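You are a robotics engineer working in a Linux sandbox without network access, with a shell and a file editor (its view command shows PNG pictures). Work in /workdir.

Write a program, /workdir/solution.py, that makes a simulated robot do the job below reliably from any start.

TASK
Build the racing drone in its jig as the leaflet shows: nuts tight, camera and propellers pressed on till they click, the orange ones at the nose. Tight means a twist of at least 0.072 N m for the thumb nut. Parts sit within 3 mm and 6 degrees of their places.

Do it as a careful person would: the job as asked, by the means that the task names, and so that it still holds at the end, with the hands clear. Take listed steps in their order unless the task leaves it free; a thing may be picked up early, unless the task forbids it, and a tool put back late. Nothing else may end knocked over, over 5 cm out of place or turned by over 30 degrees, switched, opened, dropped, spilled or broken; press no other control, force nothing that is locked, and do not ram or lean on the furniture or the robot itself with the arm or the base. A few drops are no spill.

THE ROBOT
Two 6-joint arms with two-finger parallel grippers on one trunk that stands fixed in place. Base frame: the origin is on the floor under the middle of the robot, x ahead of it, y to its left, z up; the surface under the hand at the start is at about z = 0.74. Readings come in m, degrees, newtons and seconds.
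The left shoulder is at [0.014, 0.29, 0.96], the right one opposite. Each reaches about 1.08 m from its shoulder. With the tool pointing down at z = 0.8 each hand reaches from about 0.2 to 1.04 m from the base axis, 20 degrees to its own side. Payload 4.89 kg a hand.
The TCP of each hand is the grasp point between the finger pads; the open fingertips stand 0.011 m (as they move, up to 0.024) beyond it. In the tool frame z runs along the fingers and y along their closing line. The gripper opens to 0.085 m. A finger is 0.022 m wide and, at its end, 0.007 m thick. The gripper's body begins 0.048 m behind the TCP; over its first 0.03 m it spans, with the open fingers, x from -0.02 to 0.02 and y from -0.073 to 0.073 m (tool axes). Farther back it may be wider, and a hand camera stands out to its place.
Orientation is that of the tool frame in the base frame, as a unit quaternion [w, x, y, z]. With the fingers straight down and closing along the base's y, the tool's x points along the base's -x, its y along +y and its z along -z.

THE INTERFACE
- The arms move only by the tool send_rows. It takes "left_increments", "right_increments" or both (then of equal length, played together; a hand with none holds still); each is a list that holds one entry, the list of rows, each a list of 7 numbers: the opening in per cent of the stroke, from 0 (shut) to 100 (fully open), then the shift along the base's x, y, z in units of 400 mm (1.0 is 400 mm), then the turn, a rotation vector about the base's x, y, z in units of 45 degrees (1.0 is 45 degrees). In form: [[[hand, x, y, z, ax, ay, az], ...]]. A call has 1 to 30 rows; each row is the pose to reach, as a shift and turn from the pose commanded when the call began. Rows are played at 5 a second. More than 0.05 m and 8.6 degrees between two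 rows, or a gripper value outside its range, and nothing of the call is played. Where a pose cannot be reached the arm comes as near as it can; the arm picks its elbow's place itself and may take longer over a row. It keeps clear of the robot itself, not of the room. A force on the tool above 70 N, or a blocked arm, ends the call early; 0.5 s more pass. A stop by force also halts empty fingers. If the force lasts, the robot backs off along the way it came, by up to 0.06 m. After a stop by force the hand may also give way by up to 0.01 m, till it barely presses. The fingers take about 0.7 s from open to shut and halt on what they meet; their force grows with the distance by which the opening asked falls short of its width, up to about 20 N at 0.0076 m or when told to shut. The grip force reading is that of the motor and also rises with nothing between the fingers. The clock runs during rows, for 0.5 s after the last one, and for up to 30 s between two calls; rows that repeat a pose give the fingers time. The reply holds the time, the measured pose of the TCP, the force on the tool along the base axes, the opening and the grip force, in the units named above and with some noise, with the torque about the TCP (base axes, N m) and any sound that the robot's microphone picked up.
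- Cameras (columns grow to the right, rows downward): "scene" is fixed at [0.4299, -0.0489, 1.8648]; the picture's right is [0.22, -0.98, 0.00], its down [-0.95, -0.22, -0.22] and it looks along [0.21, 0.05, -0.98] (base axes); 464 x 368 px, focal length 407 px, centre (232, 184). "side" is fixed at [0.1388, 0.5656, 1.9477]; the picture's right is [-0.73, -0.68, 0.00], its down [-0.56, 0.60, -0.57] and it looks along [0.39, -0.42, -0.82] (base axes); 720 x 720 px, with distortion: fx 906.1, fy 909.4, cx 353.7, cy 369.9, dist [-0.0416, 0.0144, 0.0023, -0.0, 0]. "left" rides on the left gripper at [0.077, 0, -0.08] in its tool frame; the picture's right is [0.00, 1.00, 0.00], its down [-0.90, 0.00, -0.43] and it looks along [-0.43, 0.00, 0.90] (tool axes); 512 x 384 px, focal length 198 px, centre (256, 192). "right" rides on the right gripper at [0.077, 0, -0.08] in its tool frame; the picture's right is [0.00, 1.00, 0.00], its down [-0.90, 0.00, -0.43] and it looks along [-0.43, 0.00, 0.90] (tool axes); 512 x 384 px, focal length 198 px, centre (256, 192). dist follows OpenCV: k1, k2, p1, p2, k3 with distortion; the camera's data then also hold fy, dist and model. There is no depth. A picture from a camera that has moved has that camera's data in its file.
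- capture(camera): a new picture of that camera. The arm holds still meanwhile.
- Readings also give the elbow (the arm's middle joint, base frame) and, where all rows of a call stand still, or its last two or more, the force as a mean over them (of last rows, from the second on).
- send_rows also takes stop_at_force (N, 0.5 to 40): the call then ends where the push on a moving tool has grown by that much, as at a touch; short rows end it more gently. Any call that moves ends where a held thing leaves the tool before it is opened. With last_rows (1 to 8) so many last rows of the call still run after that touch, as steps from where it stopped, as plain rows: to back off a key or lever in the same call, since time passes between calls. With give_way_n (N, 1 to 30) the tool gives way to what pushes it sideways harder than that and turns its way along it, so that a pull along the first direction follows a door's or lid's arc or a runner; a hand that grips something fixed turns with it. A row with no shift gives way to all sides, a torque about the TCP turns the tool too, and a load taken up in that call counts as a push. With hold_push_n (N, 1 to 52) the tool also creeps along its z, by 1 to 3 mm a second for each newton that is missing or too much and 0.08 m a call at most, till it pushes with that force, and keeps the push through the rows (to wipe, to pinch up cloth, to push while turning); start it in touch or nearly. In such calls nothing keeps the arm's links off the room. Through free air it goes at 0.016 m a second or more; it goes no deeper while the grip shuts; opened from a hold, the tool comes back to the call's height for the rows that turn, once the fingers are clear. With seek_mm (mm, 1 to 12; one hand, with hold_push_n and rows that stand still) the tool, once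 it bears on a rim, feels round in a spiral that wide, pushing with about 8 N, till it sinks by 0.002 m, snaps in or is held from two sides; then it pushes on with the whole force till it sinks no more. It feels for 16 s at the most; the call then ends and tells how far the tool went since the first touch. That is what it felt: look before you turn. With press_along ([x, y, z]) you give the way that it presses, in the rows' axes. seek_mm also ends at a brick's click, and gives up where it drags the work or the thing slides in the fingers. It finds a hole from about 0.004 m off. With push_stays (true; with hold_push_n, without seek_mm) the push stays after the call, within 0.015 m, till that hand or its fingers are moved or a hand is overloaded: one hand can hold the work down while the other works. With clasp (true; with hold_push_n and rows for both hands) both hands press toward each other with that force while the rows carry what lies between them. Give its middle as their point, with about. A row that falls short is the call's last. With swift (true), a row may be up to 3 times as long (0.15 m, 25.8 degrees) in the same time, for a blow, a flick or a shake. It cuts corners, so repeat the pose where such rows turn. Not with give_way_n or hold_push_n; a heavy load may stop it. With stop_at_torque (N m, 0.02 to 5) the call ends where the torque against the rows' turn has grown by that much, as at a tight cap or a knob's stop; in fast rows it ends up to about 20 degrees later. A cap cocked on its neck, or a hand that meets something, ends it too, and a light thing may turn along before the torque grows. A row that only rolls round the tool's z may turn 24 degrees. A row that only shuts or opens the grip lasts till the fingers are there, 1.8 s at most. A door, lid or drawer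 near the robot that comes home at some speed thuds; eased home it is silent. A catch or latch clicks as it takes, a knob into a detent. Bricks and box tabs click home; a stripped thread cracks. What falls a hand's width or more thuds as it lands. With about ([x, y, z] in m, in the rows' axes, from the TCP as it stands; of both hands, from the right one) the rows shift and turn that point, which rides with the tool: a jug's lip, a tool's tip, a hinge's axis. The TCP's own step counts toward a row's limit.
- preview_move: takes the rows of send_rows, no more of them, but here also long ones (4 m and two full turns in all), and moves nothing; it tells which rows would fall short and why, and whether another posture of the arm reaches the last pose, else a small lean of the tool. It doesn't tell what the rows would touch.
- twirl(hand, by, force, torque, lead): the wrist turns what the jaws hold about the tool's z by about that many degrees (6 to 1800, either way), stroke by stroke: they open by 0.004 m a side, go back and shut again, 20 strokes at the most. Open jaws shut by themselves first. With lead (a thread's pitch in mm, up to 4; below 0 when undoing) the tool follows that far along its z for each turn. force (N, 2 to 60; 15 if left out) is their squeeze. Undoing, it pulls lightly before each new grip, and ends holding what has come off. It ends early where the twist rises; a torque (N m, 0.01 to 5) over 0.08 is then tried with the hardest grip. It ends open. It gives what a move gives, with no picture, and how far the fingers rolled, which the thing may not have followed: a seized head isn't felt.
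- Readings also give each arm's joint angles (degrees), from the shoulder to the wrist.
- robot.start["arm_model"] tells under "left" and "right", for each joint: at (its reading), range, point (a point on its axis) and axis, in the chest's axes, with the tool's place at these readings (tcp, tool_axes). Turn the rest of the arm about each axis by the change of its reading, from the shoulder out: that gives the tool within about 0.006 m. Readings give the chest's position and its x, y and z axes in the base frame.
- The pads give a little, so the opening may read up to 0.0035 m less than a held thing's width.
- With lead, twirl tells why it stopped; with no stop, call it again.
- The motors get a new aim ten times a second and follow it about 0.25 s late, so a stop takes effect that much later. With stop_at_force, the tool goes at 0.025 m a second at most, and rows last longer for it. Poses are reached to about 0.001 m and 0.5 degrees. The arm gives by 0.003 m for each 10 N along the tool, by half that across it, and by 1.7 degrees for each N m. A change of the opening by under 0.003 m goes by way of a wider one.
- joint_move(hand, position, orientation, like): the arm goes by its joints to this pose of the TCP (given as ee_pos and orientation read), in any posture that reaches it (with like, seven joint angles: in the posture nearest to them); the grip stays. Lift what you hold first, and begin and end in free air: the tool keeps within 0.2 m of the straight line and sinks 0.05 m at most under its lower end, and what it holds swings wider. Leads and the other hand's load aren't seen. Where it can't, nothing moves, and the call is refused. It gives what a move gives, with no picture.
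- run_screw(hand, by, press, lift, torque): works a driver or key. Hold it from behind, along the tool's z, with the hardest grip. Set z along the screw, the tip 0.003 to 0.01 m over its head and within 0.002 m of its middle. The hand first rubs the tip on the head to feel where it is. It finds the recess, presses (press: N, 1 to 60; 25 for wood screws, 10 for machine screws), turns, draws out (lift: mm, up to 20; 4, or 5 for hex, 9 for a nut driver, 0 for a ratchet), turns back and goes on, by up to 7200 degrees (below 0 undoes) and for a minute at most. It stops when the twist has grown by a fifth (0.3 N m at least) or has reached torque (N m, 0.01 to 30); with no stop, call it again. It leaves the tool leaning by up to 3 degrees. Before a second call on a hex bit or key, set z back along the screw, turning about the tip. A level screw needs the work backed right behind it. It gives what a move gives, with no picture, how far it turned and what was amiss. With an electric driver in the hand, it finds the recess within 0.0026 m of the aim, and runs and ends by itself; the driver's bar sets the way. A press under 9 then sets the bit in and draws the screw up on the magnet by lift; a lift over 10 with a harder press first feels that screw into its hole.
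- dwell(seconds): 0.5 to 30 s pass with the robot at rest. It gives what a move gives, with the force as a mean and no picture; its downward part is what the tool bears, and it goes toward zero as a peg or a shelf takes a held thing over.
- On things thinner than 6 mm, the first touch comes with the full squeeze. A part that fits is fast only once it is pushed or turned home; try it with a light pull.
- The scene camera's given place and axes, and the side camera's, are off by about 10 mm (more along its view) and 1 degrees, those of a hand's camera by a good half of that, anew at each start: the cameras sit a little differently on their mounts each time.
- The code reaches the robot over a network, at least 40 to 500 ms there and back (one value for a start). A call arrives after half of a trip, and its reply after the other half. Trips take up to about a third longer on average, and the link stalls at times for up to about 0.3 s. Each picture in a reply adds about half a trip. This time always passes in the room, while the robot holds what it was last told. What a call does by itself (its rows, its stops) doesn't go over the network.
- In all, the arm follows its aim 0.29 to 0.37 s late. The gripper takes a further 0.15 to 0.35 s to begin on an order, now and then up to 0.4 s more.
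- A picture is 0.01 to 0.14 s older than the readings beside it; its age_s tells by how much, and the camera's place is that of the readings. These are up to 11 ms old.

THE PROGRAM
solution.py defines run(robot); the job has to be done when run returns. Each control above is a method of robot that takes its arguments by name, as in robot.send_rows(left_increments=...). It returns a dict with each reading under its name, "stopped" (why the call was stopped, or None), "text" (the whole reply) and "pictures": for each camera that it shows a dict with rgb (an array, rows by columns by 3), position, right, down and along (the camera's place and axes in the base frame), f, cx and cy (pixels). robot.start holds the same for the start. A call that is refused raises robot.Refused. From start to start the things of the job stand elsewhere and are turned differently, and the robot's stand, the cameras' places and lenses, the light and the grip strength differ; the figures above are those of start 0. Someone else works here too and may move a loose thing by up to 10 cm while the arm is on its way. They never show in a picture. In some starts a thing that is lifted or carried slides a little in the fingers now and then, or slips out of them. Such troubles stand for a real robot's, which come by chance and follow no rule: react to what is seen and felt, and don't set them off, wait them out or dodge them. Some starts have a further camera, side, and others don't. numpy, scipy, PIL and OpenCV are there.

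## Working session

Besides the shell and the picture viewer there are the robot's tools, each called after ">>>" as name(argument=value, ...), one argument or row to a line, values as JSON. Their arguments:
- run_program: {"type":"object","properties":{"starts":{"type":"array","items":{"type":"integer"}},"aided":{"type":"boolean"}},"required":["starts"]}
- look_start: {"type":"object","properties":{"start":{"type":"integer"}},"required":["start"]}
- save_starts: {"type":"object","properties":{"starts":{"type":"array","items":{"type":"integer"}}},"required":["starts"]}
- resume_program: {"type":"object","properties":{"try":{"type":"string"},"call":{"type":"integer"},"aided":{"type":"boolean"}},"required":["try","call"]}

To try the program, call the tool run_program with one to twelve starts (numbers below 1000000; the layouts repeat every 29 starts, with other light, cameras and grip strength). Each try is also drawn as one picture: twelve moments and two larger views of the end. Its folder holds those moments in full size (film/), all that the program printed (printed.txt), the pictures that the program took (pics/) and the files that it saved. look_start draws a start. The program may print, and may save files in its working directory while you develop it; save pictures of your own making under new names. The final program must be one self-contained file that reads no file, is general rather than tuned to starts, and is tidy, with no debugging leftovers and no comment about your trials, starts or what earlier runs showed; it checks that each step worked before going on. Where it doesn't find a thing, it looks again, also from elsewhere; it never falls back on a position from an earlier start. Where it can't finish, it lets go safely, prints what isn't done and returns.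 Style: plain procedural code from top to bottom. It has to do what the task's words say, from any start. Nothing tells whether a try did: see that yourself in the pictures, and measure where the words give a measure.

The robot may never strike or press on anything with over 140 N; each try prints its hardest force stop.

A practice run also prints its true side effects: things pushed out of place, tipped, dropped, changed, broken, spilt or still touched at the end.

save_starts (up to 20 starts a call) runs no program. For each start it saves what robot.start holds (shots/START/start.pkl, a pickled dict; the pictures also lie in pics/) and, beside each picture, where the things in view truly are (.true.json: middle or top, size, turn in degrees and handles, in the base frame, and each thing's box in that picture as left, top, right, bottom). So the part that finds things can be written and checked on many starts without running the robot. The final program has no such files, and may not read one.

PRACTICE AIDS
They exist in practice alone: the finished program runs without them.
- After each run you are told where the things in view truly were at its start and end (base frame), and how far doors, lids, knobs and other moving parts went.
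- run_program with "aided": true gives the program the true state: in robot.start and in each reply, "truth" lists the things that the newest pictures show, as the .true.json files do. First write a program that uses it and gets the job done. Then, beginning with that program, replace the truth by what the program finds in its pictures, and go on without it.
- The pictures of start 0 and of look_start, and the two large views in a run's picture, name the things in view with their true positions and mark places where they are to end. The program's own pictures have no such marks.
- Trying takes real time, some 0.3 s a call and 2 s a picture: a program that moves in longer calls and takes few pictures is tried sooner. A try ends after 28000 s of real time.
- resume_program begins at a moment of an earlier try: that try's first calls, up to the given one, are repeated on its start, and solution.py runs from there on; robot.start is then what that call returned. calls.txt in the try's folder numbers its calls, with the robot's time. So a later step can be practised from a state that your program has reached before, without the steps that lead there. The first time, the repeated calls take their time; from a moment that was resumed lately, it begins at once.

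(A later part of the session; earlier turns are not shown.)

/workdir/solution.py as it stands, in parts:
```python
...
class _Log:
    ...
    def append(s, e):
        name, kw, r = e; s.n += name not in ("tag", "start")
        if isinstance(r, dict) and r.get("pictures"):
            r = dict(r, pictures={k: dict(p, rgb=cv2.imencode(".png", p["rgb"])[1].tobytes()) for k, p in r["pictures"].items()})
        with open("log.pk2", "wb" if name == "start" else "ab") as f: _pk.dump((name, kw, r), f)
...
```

```bash
cd /workdir && cat mk.sh && ./mk.sh final && wc -l solution.py && grep -nE "# dev|print\(|say\(|tag" solution.py | head -40; awk 'length>120' solution.py | wc -l; grep -E "LOST|NOT |failed|DRAG|LANDED" runs/030_start*/out.txt | head -30
```

```text
#!/bin/bash
# mk.sh dev [checkpoint] | mk.sh final
cd /workdir/src
if [ "$1" = final ]; then cat [a-w]_*.py | grep -v '# dev$' > ../solution.py
else cat [a-w]_*.py $EXTRA z_log.py > ../solution.py; [ -n "$2" ] && echo "RESUME = '/workdir/runs/$2.pkl'" >> ../solution.py; fi
python3 -m py_compile ../solution.py
1871 solution.py
209:def lower(hand, stages, force=3.0):
210:    """Goes straight down until it touches, in stages: each a height and the step by which it is approached."""
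212:    for height, step in stages:
1871:    print("Not done: " + "; ".join(W["faults"]) if W["faults"] else "The drone is built.")
0
runs/030_start207/out.txt:  #163 t=356.2 r=3 LOST: err [0. 0. 0.] F [-0.2  0.8 -0.2] T [-0.01, -0.04, 0.02] gap 0.2 stopped in row 16 (left hand): the held thing left the tool; the commanded pose is now the measured one
runs/030_start208/out.txt:  #220 t=405.4 r=2 LOST: err [0. 0. 0.] F [ 0.4 -1.1 -1.3] T [0.07, 0.07, 0.0] gap 0.0 heard: thud stopped in row 9 (right hand): the held thing left the tool; the commanded pose is now the measured one
runs/030_start208/out.txt:  #261 t=480.8 r=4 LOST: err [0. 0. 0.] F [0.2 0.5 0.8] T [-0.04, -0.02, 0.0] gap 0.0 heard: thud stopped in row 12 (right hand): the held thing left the tool; the commanded pose is now the measured one
runs/030_start212/out.txt:  #97 t=167.8 r=5 NOT ON: err [ 0.46 -0.5  -0.  ] F [ 0.4  0.  -0.7] T [0.04, -0.01, -0.04] gap 16.1
runs/030_start213/out.txt:  #117 t=185.9 r=2 LOST: err [0. 0. 0.] F [-0.7 -0.7  0.5] T [0.09, -0.09, -0.01] gap 0.0 stopped in row 10 (left hand): the held thing left the tool; the commanded pose is now the measured one
runs/030_start213/out.txt:  #691 t=1362.8 r=4 NOT ON: err [-1.23  2.01 -1.9 ] F [-0.1  0.9  0.5] T [-0.03, 0.01, 0.01] gap 14.7
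runs/030_start213/out.txt:  #788 t=1506.0 r=4 NOT ON: err [2.4  1.28 0.  ] F [ 0.   0.5 -0.1] T [-0.01, -0.03, 0.02] gap 14.6
runs/030_start219/out.txt:  #143 t=302.1 r=4 LOST: err [0. 0. 0.] F [ 0.6 -0.4 -0.2] T [-0.02, 0.0, 0.0] gap 0.0 heard: thud stopped in row 18 (left hand): the held thing left the tool; the commanded pose is now the measured one
runs/030_start221/out.txt:  #194 t=306.4 r=3 LOST: err [0. 0. 0.] F [-0.9  0.4  0.1] T [-0.03, -0.04, 0.0] gap 0.0 stopped in row 13 (left hand): the held thing left the tool; the commanded pose is now the measured one
runs/030_start231/out.txt:  #66 t=144.5 r=18 NOT ON: err [0. 0. 0.] F [-1.   0.8  5.2] T [0.11, 0.1, -0.01] gap 15.6 the left tool went since the first touch: [0.0032, 0.0008, -0.0003]
runs/030_start231/out.txt:  #85 t=177.1 r=4 NOT ON: err [-0.65 -0.06 -0.4 ] F [ 0.   0.2 -0.8] T [-0.05, -0.02, 0.01] gap 16.1
runs/030_start231/out.txt:  #233 t=453.4 r=3 NOT ON: err [-1.02  0.28 -2.25] F [0.5 0.8 0.2] T [0.0, 0.0, 0.02] gap 38.2
runs/030_start231/out.txt:  #272 t=529.1 r=2 NOT ON: err [0.24 0.61 1.8 ] F [ 0.5  0.4 -0.5] T [0.0, 0.02, 0.05] gap 18.7
runs/030_start231/out.txt:  #419 t=802.0 r=4 NOT ON: err [-0.21  1.5   1.7 ] F [ 1.   0.8 -0.2] T [-0.02, -0.02, 0.0] gap 14.1
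```

```bash
cd /workdir && sed -n 1,480p solution.py
```

```text
"""Builds the racing drone in its jig. Lengths are in mm and angles in degrees; poses are 4 x 4 matrices."""
from functools import lru_cache
from itertools import product

import cv2
import numpy as np
from scipy.ndimage import map_coordinates
from scipy.spatial.transform import Rotation

HANDS = ("left", "right")
SIDE = {"left": 1, "right": -1}
CORNERS = ((1, 1), (-1, 1), (-1, -1), (1, -1))
AROUND = np.array([(np.cos(angle), np.sin(angle)) for angle in np.arange(8) * np.pi / 4])
PROPELLERS = ("orange propeller", "teal propeller")
W = {}  # all that is known of the robot and the bench


# ---------------------------------------------------------------- poses

def pose(place=(0, 0, 0), turn=(0, 0, 0)):
    """The pose at a place, turned by a rotation vector."""
    result = np.eye(4)
    result[:3, :3] = cv2.Rodrigues(np.radians(turn, dtype=float))[0]
    result[:3, 3] = place
    return result


def flat(x, y, z, yaw=0.0):
    return pose((x, y, z), (0, 0, yaw))


def inverse(frame):
    return np.linalg.inv(frame)


def apply(frame, points):
    return np.asarray(points, float) @ frame[:3, :3].T + frame[:3, 3]


def turn_of(frame):
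    return Rotation.from_matrix(frame[:3, :3]).as_rotvec(degrees=True)


def yaw_of(frame):
    return np.degrees(np.arctan2(frame[1, 0] - frame[0, 1], frame[0, 0] + frame[1, 1]))


def raised(frame, height):
    return pose((0, 0, height)) @ frame


def turned(frame, pivot, turn):
    """A pose turned about a point, by a rotation vector in the base's axes."""
    return pose(pivot, turn) @ pose(-np.asarray(pivot)) @ frame


def length(vector):
    return np.sqrt(np.square(vector).sum(-1))


def cross(first, second):
    return np.array([first[k - 2] * second[k - 1] - first[k - 1] * second[k - 2] for k in range(3)])


def unit(vector):
    return vector / (length(vector)[..., None] + 1e-12)


def wrapped(angle):
    return (angle + 180) % 360 - 180


def apart(first, second):
    """The distance and the angle between two poses."""
    return length(first[:3, 3] - second[:3, 3]), length(turn_of(first @ inverse(second)))


DOWN = pose(turn=(0, 180, 0))
LENS = pose((77, 0, -80), (0, -25.45, 0)) @ flat(0, 0, 0, 90)
PINCH = pose((0, 0, 21))  # where the fingertips hold a part


def hand_pose(place, yaw=0.0, lean=(0, 0)):
    """The tool pointing down with its camera behind it as seen along yaw, then leant about the base's x and y."""
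    return pose(place, (lean[0], lean[1], 0)) @ flat(0, 0, 0, yaw) @ DOWN


def yaw_and_lean(tool):
    axis = cross((0, 0, -1), tool[:3, 2])
    lean = unit(axis) * np.degrees(np.arctan2(length(axis), -tool[2, 2]))
    return yaw_of(pose(turn=-lean) @ tool @ DOWN), lean[:2]


def reach_of_tips(gap):
    """How far the fingertips stand beyond the TCP at an opening."""
    return np.sqrt(57.5 ** 2 - (gap / 2 - 5.5) ** 2) - 33.0


# ---------------------------------------------------------------- the arms

UPPER_ARM, FOREARM, WRIST_OFFSET, WRIST_LINK, HAND_LENGTH = 425.0, 392.0, 134.0, 100.0, 242.0
PARKED = (420, 330)  # how far ahead and to its side an idle hand waits


def posture(hand, tool):
    """How the arm stands with its tool at a pose: spare reach, two joint angles and balls that enclose its links."""
    mirror = np.array([1, -SIDE[hand], 1])
    root = W["root"][hand] * mirror
    tip, ahead, fingers = tool[:3, 3] * mirror, -tool[:3, 0] * mirror, tool[:3, 2] * mirror
    wrist = tip - HAND_LENGTH * fingers
    out = wrist - root
    pan = np.arctan2(out[1], out[0]) - np.arcsin(min(1.0, WRIST_OFFSET / length(out[:2])))
    along, inward = np.array([np.cos(pan), np.sin(pan), 0]), np.array([-np.sin(pan), np.cos(pan), 0])
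    link = unit(cross(fingers, inward))
    knuckle = wrist - WRIST_LINK * link
    run, rise = (knuckle - root) @ along, knuckle[2] - root[2]
    span = np.hypot(run, rise)
    bend = np.arccos(np.clip((span ** 2 - UPPER_ARM ** 2 - FOREARM ** 2) / (2 * UPPER_ARM * FOREARM), -1, 1))
    lift = np.arctan2(run, rise) - np.arctan2(FOREARM * np.sin(bend), UPPER_ARM + FOREARM * np.cos(bend))
    elbow = root + UPPER_ARM * (np.sin(lift) * along + np.array([0, 0, np.cos(lift)]))
    roll = np.arctan2(cross(link, ahead) @ fingers, link @ ahead)
    balls = np.array([elbow - 5 * inward, knuckle - 147 * inward, knuckle - 10 * link, wrist - 20 * fingers,
                      wrist + 80 * fingers]) * mirror
    return {"spare": UPPER_ARM + FOREARM - span, "pan": np.degrees(pan), "roll": np.degrees(roll),
            "balls": balls, "radii": np.array([58, 45, 45, 45, 45])}


def reachable(hand, tool):
    """Whether the arm gets its tool to a pose, and keeps off the walls and the other, parked arm there."""
    stance = posture(hand, tool)
    ahead, outward = stance["balls"][:, 0], stance["balls"][:, 1] * SIDE[hand]
    from_wall = W["wall"][hand] - (outward + stance["radii"]).max()
    from_other = np.hypot((ahead - PARKED[0] + 20).clip(0), outward + PARKED[1]).min()
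    return stance["spare"] > 8 and abs(stance["roll"]) < 168 and from_wall > 15 and from_other > 190


def unwound_yaw(hand, tool):
    """The tool's yaw, counted so that the last joint gets from one such yaw to any other within its range."""
    stance = posture(hand, tool)
    near = (stance["roll"] - stance["pan"]) * SIDE[hand]
    return near + wrapped(yaw_and_lean(tool)[0] - near)


def note(reply):
    """Takes in the readings of a reply. After a stop, both arms go on from where they are."""
    W["reply"] = reply
    W["heard"] += str(reply.get("heard", ""))
    for hand in HANDS:
        w, x, y, z = reply[hand + "_orientation"]
        turn = Rotation.from_quat([x, y, z, w]).as_rotvec(degrees=True)
        W["tool"][hand] = pose(1000 * np.array(reply[hand + "_ee_pos"]), turn)
        W["gap"][hand] = 1000 * reply[hand + "_finger_gap"]
        W["force"][hand] = np.array(reply[hand + "_wrist_force"])
    if reply.get("stopped"):
        W["aim"] = dict(W["tool"])
    return reply


def play(hand, path, gap=None, **options):
    """Moves the tool through the poses of a path, a row each, until something stops it."""
    if gap is not None:
        W["grip"][hand] = float(np.clip(gap / 0.85, 0, 100))
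    for first in range(0, len(path), 22):
        part, start = path[first:first + 22], W["aim"][hand]
        rows = [[W["grip"][hand], *((goal[:3, 3] - start[:3, 3]) / 400).tolist(),
                 *(turn_of(goal @ inverse(start)) / 45).tolist()] for goal in part]
        reply = note(W["robot"].send_rows(**{hand + "_increments": [rows]}, **options))
        W["aim"][hand] = part[-1]
        distance, angle = apart(part[-1], W["tool"][hand])
        settled = first + 22 >= len(path)
        if reply["stopped"] or "hold_push_n" in options or (settled and (distance > 8 or angle > 3)):
            W["aim"][hand] = W["tool"][hand]
            break
    return reply


def line(hand, start, goal, step=40.0):
    """The poses on the straight way from one pose to another."""
    yaws = unwound_yaw(hand, start), unwound_yaw(hand, goal)
    leans = yaw_and_lean(start)[1], yaw_and_lean(goal)[1]
    turning = np.hypot(yaws[1] - yaws[0], length(leans[1] - leans[0]))
    count = int(np.ceil(max(apart(start, goal)[0] / step, turning / 7.5, 1)))
    return [hand_pose(start[:3, 3] * (1 - t) + goal[:3, 3] * t, yaws[0] * (1 - t) + yaws[1] * t,
                      leans[0] * (1 - t) + leans[1] * t) for t in np.arange(1, count + 1) / count]


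def glide(hand, *goals, gap=None, step=40.0, rest=2, **options):
    """Moves straight from goal to goal and rests at the last one for some rows."""
    path = [W["aim"][hand]]
    for goal in goals:
        path += line(hand, path[-1], goal, step)
    return play(hand, path[1:] + [path[-1]] * rest, gap, **options)


def settle(hand, goal, tolerance):
    """Brings the tool closely to a pose near by. The arm ignores very small steps, so it backs off and comes again.
    Gives the distance that is left."""
    for attempt in range(5):
        distance, angle = apart(W["tool"][hand], goal)
        if (distance < tolerance and angle < 0.45) or distance > 15 or angle > 5:
            break
        if attempt:
            miss = 0.7 * (W["tool"][hand][:3, 3] - goal[:3, 3])
            W["aim"][hand] = pose(miss) @ turned(goal, goal[:3, 3], 0.7 * turn_of(W["tool"][hand] @ inverse(goal)))
        play(hand, [raised(goal @ flat(0, 0, 0, 1.3), 3), goal, goal, goal])
    return apart(W["tool"][hand], goal)[0]


def lower(hand, stages, force=3.0):
    """Goes straight down until it touches, in stages: each a height and the step by which it is approached."""
    path, top = [W["aim"][hand]], W["tool"][hand][2, 3]
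    for height, step in stages:
        if height < top:
            path += line(hand, path[-1], raised(path[-1], height - top), step)
            top = height
    return bool(play(hand, path[1:] + path[-1:], stop_at_force=force)["stopped"])


def squeeze(hand, gap):
    """Opens or shuts the fingers and waits for them."""
    return play(hand, [W["aim"][hand]] * 4, gap)


def park(hand):
    """Takes a hand up and back, out of the other one's way."""
    rest = hand_pose((PARKED[0], PARKED[1] * SIDE[hand], W["table"] + 290))
    if apart(W["aim"][hand], rest)[0] > 20:
        glide(hand, raised(W["aim"][hand], max(0, W["table"] + 170 - W["aim"][hand][2, 3])), rest, gap=85, rest=0)


def begin(robot):
    W.clear()
    W.update(robot=robot, heard="", tool={}, gap={}, force={}, mount={hand: np.eye(4) for hand in HANDS},
             offsets={hand: [] for hand in HANDS}, tint={hand: TABLE_RGB for hand in HANDS}, sighted=set(),
             wall={hand: np.inf for hand in HANDS}, load={hand: None for hand in HANDS}, table=740.0,
             loose=[], built=[], dropped=False, faults=[])
    start = note(robot.start)
    W["aim"] = dict(W["tool"])
    W["grip"] = {hand: min(100.0, W["gap"][hand] / 0.85) for hand in HANDS}
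    W["root"] = {hand: 1000 * (np.array(start["arm_model"][hand]["point"][0]) + start["chest position"])
                 for hand in HANDS}


# ---------------------------------------------------------------- shapes

OTHER, TABLE, UNSEEN, WHITE, GREY, DARK, RED, ORANGE, GOLD, GREEN, TEAL, BLUE, PURPLE, KNOWN = range(14)
UP = np.array([0.0, 0.0, 1.0])


def prism(colour, outline, low, high, edges="all", frame=np.eye(4)):
    """A convex solid: an anticlockwise outline between two heights. Edges tells which of them show crisply."""
    foot = np.c_[outline, np.full(len(outline), float(low))]
    top, along = foot + (high - low) * UP, np.roll(foot, -1, 0) - foot
    out = unit(np.cross(along, UP))
    lines = [(top[i], along[i], out[i], UP) for i in range(len(top)) if edges != "none"]
    if edges == "all":
        lines += [(foot[i], along[i], out[i], -UP) for i in range(len(top))]
        lines += [(foot[i], top[i] - foot[i], out[i], out[i - 1]) for i in range(len(top))]
    marks = []
    for start, run, first, second in lines:
        count = int(np.clip(length(run) / 2.5, 1, 24))
        marks += [(start + (0.1 + 0.8 * (k + 0.5) / count) * run, unit(run), first, second) for k in range(count)]
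    normals = np.vstack([UP, -UP, out])
    solid = {"colour": colour, "corners": np.vstack([foot, top]), "marks": np.reshape(marks, (-1, 4, 3)),
             "faces": np.c_[normals, np.r_[-high, low, -(out * foot).sum(1)]]}
    return moved(solid, frame)


def moved(solid, frame):
    marks = solid["marks"] @ frame[:3, :3].T
    marks[:, 0] += frame[:3, 3]
    return {"colour": solid["colour"], "corners": apply(frame, solid["corners"]), "marks": marks,
            "faces": solid["faces"] @ inverse(frame)}


def box(colour, xs, ys, zs, edges="all", frame=np.eye(4)):
    return prism(colour, [(xs[0], ys[0]), (xs[1], ys[0]), (xs[1], ys[1]), (xs[0], ys[1])], *zs, edges, frame)


def drum(colour, centre, radius, zs, edges="all", frame=np.eye(4)):
    angles = np.arange(16) * np.pi / 8
    return prism(colour, centre + 1.013 * radius * np.c_[np.cos(angles), np.sin(angles)], *zs, edges, frame)


def shape_of(*solids):
    """Solids gathered into arrays. A mark is a point of an edge, the edge's direction and its faces' normals."""
    most = max(len(solid["faces"]) for solid in solids)
    return {"solids": solids, "colours": np.array([solid["colour"] for solid in solids]),
            "corners": np.vstack([solid["corners"] for solid in solids]),
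            "faces": np.array([np.resize(solid["faces"], (most, 4)) for solid in solids]),
            "marks": np.vstack([solid["marks"] for solid in solids]),
            "mark_colours": np.concatenate([[solid["colour"]] * len(solid["marks"]) for solid in solids])}


def cast(shape, eye, rays):
    """How far rays go until they meet a shape, and the colour that they meet."""
    faces = shape["faces"].astype(np.float32)
    slopes = faces[..., :3] @ rays.T.astype(np.float32) + 1e-9
    crossings = -(faces @ np.append(eye, 1).astype(np.float32))[..., None] / slopes
    entry = np.where(slopes < 0, crossings, 0).max(1)
    entry[entry >= np.where(slopes > 0, crossings, np.inf).min(1)] = np.inf
    return entry.min(0), np.where(np.isinf(entry.min(0)), OTHER, shape["colours"][entry.argmin(0)])


def skin_of(shape):
    """Points all over a shape's solids, closer together on the small ones."""
    points = []
    for solid in shape["solids"]:
        foot, top = np.split(solid["corners"], 2)
        step = np.clip(np.ptp(solid["corners"], axis=0).min() / 4, 3.5, 12)
        ends = np.hstack([foot, top])
        rim = np.vstack([np.linspace(first, second, int(length((second - first)[:3]) / step) + 1, endpoint=False)
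                         for first, second in zip(ends, np.roll(ends, -1, 0))])
        points += list(np.linspace(rim[:, :3], rim[:, 3:], int(length(top[0] - foot[0]) / step) + 2))
        rings = int(-(solid["faces"][2:] @ np.append(foot.mean(0), 1)).max() / step)
        points += [ring.reshape(-1, 3) for ring in np.linspace(ends.mean(0), rim, rings + 1, endpoint=False)]
    return np.vstack(points)


def hand_shape(gap):
    """The wrist, the gripper's camera and body and the fingers at an opening, in the tool's frame."""
    tip, pad = reach_of_tips(gap), gap / 2
    solids = [drum(DARK, (0, 0), 58, (-290, -150), "none"), box(DARK, (30, 95), (-23, 23), (-125, -80), "none"),
              drum(DARK, (0, 0), 56, (-150, -78), "none"), box(DARK, (-20, 20), (-32, 32), (-78, -49), "none")]
    for side in (0, 180):
        across = flat(0, 0, 0, side) @ pose(turn=np.full(3, 120 / np.sqrt(3)))
        solids += [box(DARK, (pad, pad + 7), (tip - 38, tip), (-11, 11), "none", across),
                   prism(DARK, [(pad + 6, tip - 48), (pad + 17, tip - 48), (pad + 14, tip - 9), (pad + 6, tip - 6)],
                         -8, 8, "none", across),
                   prism(DARK, [(8, -72), (20, -78), (pad + 13, tip - 46), (pad + 7, tip - 39), (pad + 2, tip - 44)],
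                         -18, 18, "none", across),
                   prism(DARK, [(20, -84), (68, -84), (pad + 33, tip - 48), (pad + 25, tip - 44), (pad + 8, tip - 44)],
                         -13, 13, "none", across)]
    return shape_of(*solids)


def mirrored(side):
    """The outline whose one half is given, about the x axis."""
    return [(x, -y) for x, y in side] + [(x, y) for x, y in side[::-1] if y]


def propeller_shape(colour):
    blade = mirrored([(8, 4.7), (20, 7.8), (34, 8.45), (50, 6.65), (63.4, 2.1)])
    return shape_of(drum(colour, (0, 0), 7.2, (0, 16.6)),
                    *(prism(colour, blade, -0.5, 0.5, frame=flat(0, 0, 4.9, yaw) @ pose(turn=(21, 0, 0)))
                      for yaw in (0, 180)))


EAR = mirrored([(20, 8), (48, 8), (52, 6.9), (55, 4), (56.1, 0)])
SHAPES = {
    "jig": shape_of(box(WHITE, (-107.65, 107.65), (-107.65, 107.65), (0, 6.7), "top"),
                    box(WHITE, (-65, 65), (-48, 48), (0, 21), "none"),
                    *(drum(WHITE, (88.4 * x, 88.4 * y), 11, (0, 24.5), "none") for x, y in CORNERS),
                    box(DARK, (-42, 42), (-42, 42), (21, 24.5), "none"),
                    box(DARK, (-64, 58), (-16, 16), (21, 24.5), "none"),
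                    box(ORANGE, (-63.4, -38.2), (-12.6, 12.6), (24.5, 31.7), "top"),
                    box(DARK, (-60.4, -41.2), (-9.6, 9.6), (24.5, 31.8), "none"),
                    *(drum(GREY, (15.25 * x, 15.25 * y), 1.5, (24.5, 54.5), "none") for x, y in CORNERS),
                    *(drum(GREY, (34 * x, 34 * y), 2, (24.5, 72.5), "none") for x, y in CORNERS)),
    "arm": shape_of(box(DARK, (13.8, 115), (-7.9, 7.9), (0, 5)), box(GOLD, (56.8, 60.4), (-3.4, 3.4), (5, 8.2)),
                    drum(DARK, (125, 0), 15.3, (0, 8)), drum(DARK, (125, 0), 13, (8, 21), "none"),
                    drum(GREY, (125, 0), 12.7, (21, 24.9), "top"), drum(GREY, (125, 0), 2.5, (24.9, 34), "none")),
    "speed controller": shape_of(box(DARK, (-21, 21), (-21, 21), (0, 3), "none"),
                                 box(GOLD, (21, 40.6), (-7.7, 7.7), (1.4, 7.9)),
                                 box(BLUE, (-19.9, 20.6), (-11.6, 11.6), (3, 7.2)),
                                 box(BLUE, (-11, 11), (-20.6, 20.6), (3, 6.6)),
                                 *(drum(DARK, (15.25 * x, 15.25 * y), 3.3, (3, 9), "none") for x, y in CORNERS)),
    "flight controller": shape_of(box(GREEN, (-19, 19), (-19, 19), (0, 3), "none"),
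                                  box(DARK, (-17, 17), (-11, 11), (-0.05, 0)),
                                  box(DARK, (-14, 7), (-7.5, 7.5), (3, 8.8), "none"),
                                  prism(WHITE, [(-13.7, 0), (-3.8, -6.9), (-3.8, 6.9)], 8.8, 9),
                                  box(WHITE, (-3.8, 6.3), (-2.6, 2.6), (8.8, 9)),
                                  box(WHITE, (12.9, 18.3), (-8.1, 8.1), (8.3, 8.5)),
                                  box(WHITE, (-7, 7), (13.3, 18.7), (8.3, 8.5)),
                                  box(GREY, (-7, 7), (-18.7, -13.3), (8.3, 8.5), "none"),
                                  *(drum(DARK, (15.25 * x, 15.25 * y), 3.3, (3, 9), "none") for x, y in CORNERS)),
    "camera": shape_of(box(RED, (-9.1, 9.1), (-9.1, 9.1), (0, 23.8)),
                       drum(DARK, (0, 0), 6.4, (9.1, 17.8), frame=pose((0, 0, 15.9), (0, -90, 0)))),
    "standoff": shape_of(drum(PURPLE, (0, 0), 5.75, (0.2, 29.6))),
    "top plate": shape_of(box(DARK, (-48, 48), (-19.1, 19.1), (0, 3)),
                          box(GREY, (-20, 20), (-17.8, 17.8), (3, 9.1), "top"),
                          *(prism(DARK, EAR, 0, 3, frame=flat(0, 0, 0, yaw)) for yaw in (45, 135, 225, 315))),
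    "nut": shape_of(drum(GOLD, (0, 0), 7.35, (0.7, 9.4))),
    "orange propeller": propeller_shape(ORANGE),
    "teal propeller": propeller_shape(TEAL),
}
WINDINGS = shape_of(drum(ORANGE, (0, 0), 11.1, (-0.3, -0.2)))  # of the motor under a propeller
NUTS = shape_of(*(drum(GOLD, (34 * x, 34 * y), 7.35, (64.6, 73.3)) for x, y in CORNERS))  # on the frame
SKINS = {kind: skin_of(shape) for kind, shape in SHAPES.items()}


# ---------------------------------------------------------------- pictures

TABLE_RGB = np.array([112.0, 134.0, 154.0])
HUES = {RED: (-20, 12, 0.55, 35), ORANGE: (12, 35, 0.62, 70), GOLD: (35, 64, 0.55, 35), GREEN: (90, 168, 0.35, 25),
        TEAL: (168, 192, 0.6, 60), BLUE: (198, 230, 0.68, 55), PURPLE: (236, 300, 0.38, 30)}
GLARES = {GOLD: (35, 64, 0.22, 250), TEAL: (168, 195, 0.25, 140)}
CHANNELS = {WHITE: (0.8, 0, 0), GREY: (0.8, 0, 0), DARK: (1.2, 0, -1.7), RED: (1, -1, 0), ORANGE: (0.7, 0, -0.7),
            GOLD: (0.35, 0.35, -1), GREEN: (-0.4, 1, -1.2), TEAL: (-0.9, 1.2, -0.4), BLUE: (-1.2, 0, 0.8),
            PURPLE: (0.6, -1.6, 0.6)}


def hue_saturation_value(rgb):
    hue, saturation, value = cv2.split(cv2.cvtColor(rgb.astype(np.float32), cv2.COLOR_RGB2HSV))
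    return (hue + 40) % 360 - 40, saturation, value


def colours_of(rgb):
    """Sorts the pixels of a balanced picture by colour."""
    hue, saturation, value = hue_saturation_value(rgb)
    colours = np.full(hue.shape, OTHER, np.uint8)
    colours[saturation < 0.22] = GREY
    colours[(saturation < 0.22) & (value > 165)] = WHITE
    colours[(value < 55) | ((saturation < 0.3) & (value < 80))] = DARK
    colours[(hue > 188) & (hue < 228) & (saturation > 0.13 + 0.2 * np.clip(1.5 - value / 80, 0, 1))
            & (saturation < 0.6) & (value > 55)] = TABLE
    for colour, (first, last, least_saturation, least_value) in [*HUES.items(), *GLARES.items()]:
        colours[(hue >= first) & (hue < last) & (saturation > least_saturation) & (value > least_value)] = colour
    return colours


def picture_of(hand, shot):
    """A hand camera's shot with its colours balanced on the table's, and the fingers masked."""
    turn = Rotation.from_matrix(np.array([shot["right"], shot["down"], shot["along"]]).T).as_rotvec(degrees=True)
    given, read = pose(1000 * np.array(shot["position"]), turn), W["tool"][hand] @ LENS
    W["offsets"][hand].append(np.r_[given[:3, 3] - read[:3, 3], turn_of(given @ inverse(read))])
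    hue, saturation, value = hue_saturation_value(shot["rgb"])
    table = shot["rgb"][(hue > 180) & (hue < 235) & (saturation > 0.08) & (saturation < 0.55) & (value > 70)]
    if len(table) > 8000:
        W["tint"][hand] = np.percentile(table, 60, axis=0)
    rgb = (shot["rgb"] * TABLE_RGB / W["tint"][hand]).astype(np.float32)
    picture = {"hand": hand, "given": given, "rgb": rgb, "colours": colours_of(rgb), "f": shot["f"],
               "centre": np.array([shot["cx"], shot["cy"]]) - 0.5}
    fingers = hand_shape(W["gap"][hand])["solids"][3:]
    picture["colours"][covered(picture, fingers, tool_at(picture), 1 if hand in W["sighted"] else 16)] = UNSEEN
    return picture


def look(hand):
    return picture_of(hand, W["robot"].capture(camera=hand)["pictures"][hand])


def tool_at(picture):
    """Where the tool stood for a picture. The camera's data are finer than the readings but have a steady offset."""
    if picture.get("offsets") != len(W["offsets"][picture["hand"]]):
        offset = np.mean(W["offsets"][picture["hand"]], axis=0)
        lens = pose(turn=-offset[3:]) @ picture["given"]
        lens[:3, 3] = picture["given"][:3, 3] - offset[:3]
        picture.update(tool=lens @ inverse(LENS), offsets=len(W["offsets"][picture["hand"]]))
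    return picture["tool"]


def lens_at(picture):
    return tool_at(picture) @ LENS @ W["mount"][picture["hand"]]


def view_of(target, yaw, distance, pitch=0.0):
    """The tool pose whose camera has a target at a distance, in the free part of its picture."""
    tool = flat(0, 0, 0, yaw) @ pose(turn=(0, -pitch, 0)) @ DOWN
    return pose(target - apply(tool, LENS[:3, 3] + distance * np.array([-0.2, 0, 0.98]))) @ tool


def pixels_of(picture, points, lens=None):
    seen = apply(inverse(lens_at(picture) if lens is None else lens), points)
    return seen[..., :2] / np.maximum(seen[..., 2:], 5) * picture["f"] + picture["centre"]


def rays_of(picture, pixels):
    rays = np.insert((np.asarray(pixels) - picture["centre"]) / picture["f"], 2, 1, axis=-1)
    return unit(rays) @ lens_at(picture)[:3, :3].T


def point_at(picture, pixel, height):
    """The point at a height that shows at a pixel."""
    eye, ray = lens_at(picture)[:3, 3], rays_of(picture, pixel)
    return eye + ray * (height - eye[2]) / min(ray[2], -0.05)


def colours_at(picture, pixels):
    rows, columns = picture["colours"].shape
```

```bash
cd /workdir && (python3 -m pyflakes solution.py 2>&1 || true) | head; python3 - <<'E'
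import ast,re,collections
s=open('/workdir/solution.py').read()
t=ast.parse(s)
names=[]
for n in t.body:
    if isinstance(n,ast.FunctionDef): names.append(n.name)
    elif isinstance(n,ast.ClassDef): print("class",n.name); names.append(n.name)
    elif isinstance(n,ast.Assign):
        for x in ast.walk(n):
            if isinstance(x,ast.Name) and isinstance(x.ctx,ast.Store): names.append(x.id)
loads=collections.Counter(x.id for x in ast.walk(t) if isinstance(x,ast.Name) and isinstance(x.ctx,ast.Load))
print("unused top:",[n for n in names if not loads[n]])
for f in t.body:
    if isinstance(f,ast.FunctionDef):
        st={x.id for x in ast.walk(f) if isinstance(x,ast.Name) and isinstance(x.ctx,ast.Store)}|{a.arg for a in f.args.args}
        ld={x.id for x in ast.walk(f) if isinstance(x,ast.Name) and isinstance(x.ctx,ast.Load)}
        u=[x for x in st-ld if x!='_']
        if u: print(f.name,u)
print(collections.Counter(names).most_common(3))
E
```

```text
python3.13: No module named pyflakes
unused top: []
[('x', 6), ('y', 6), ('kind', 3)]
```

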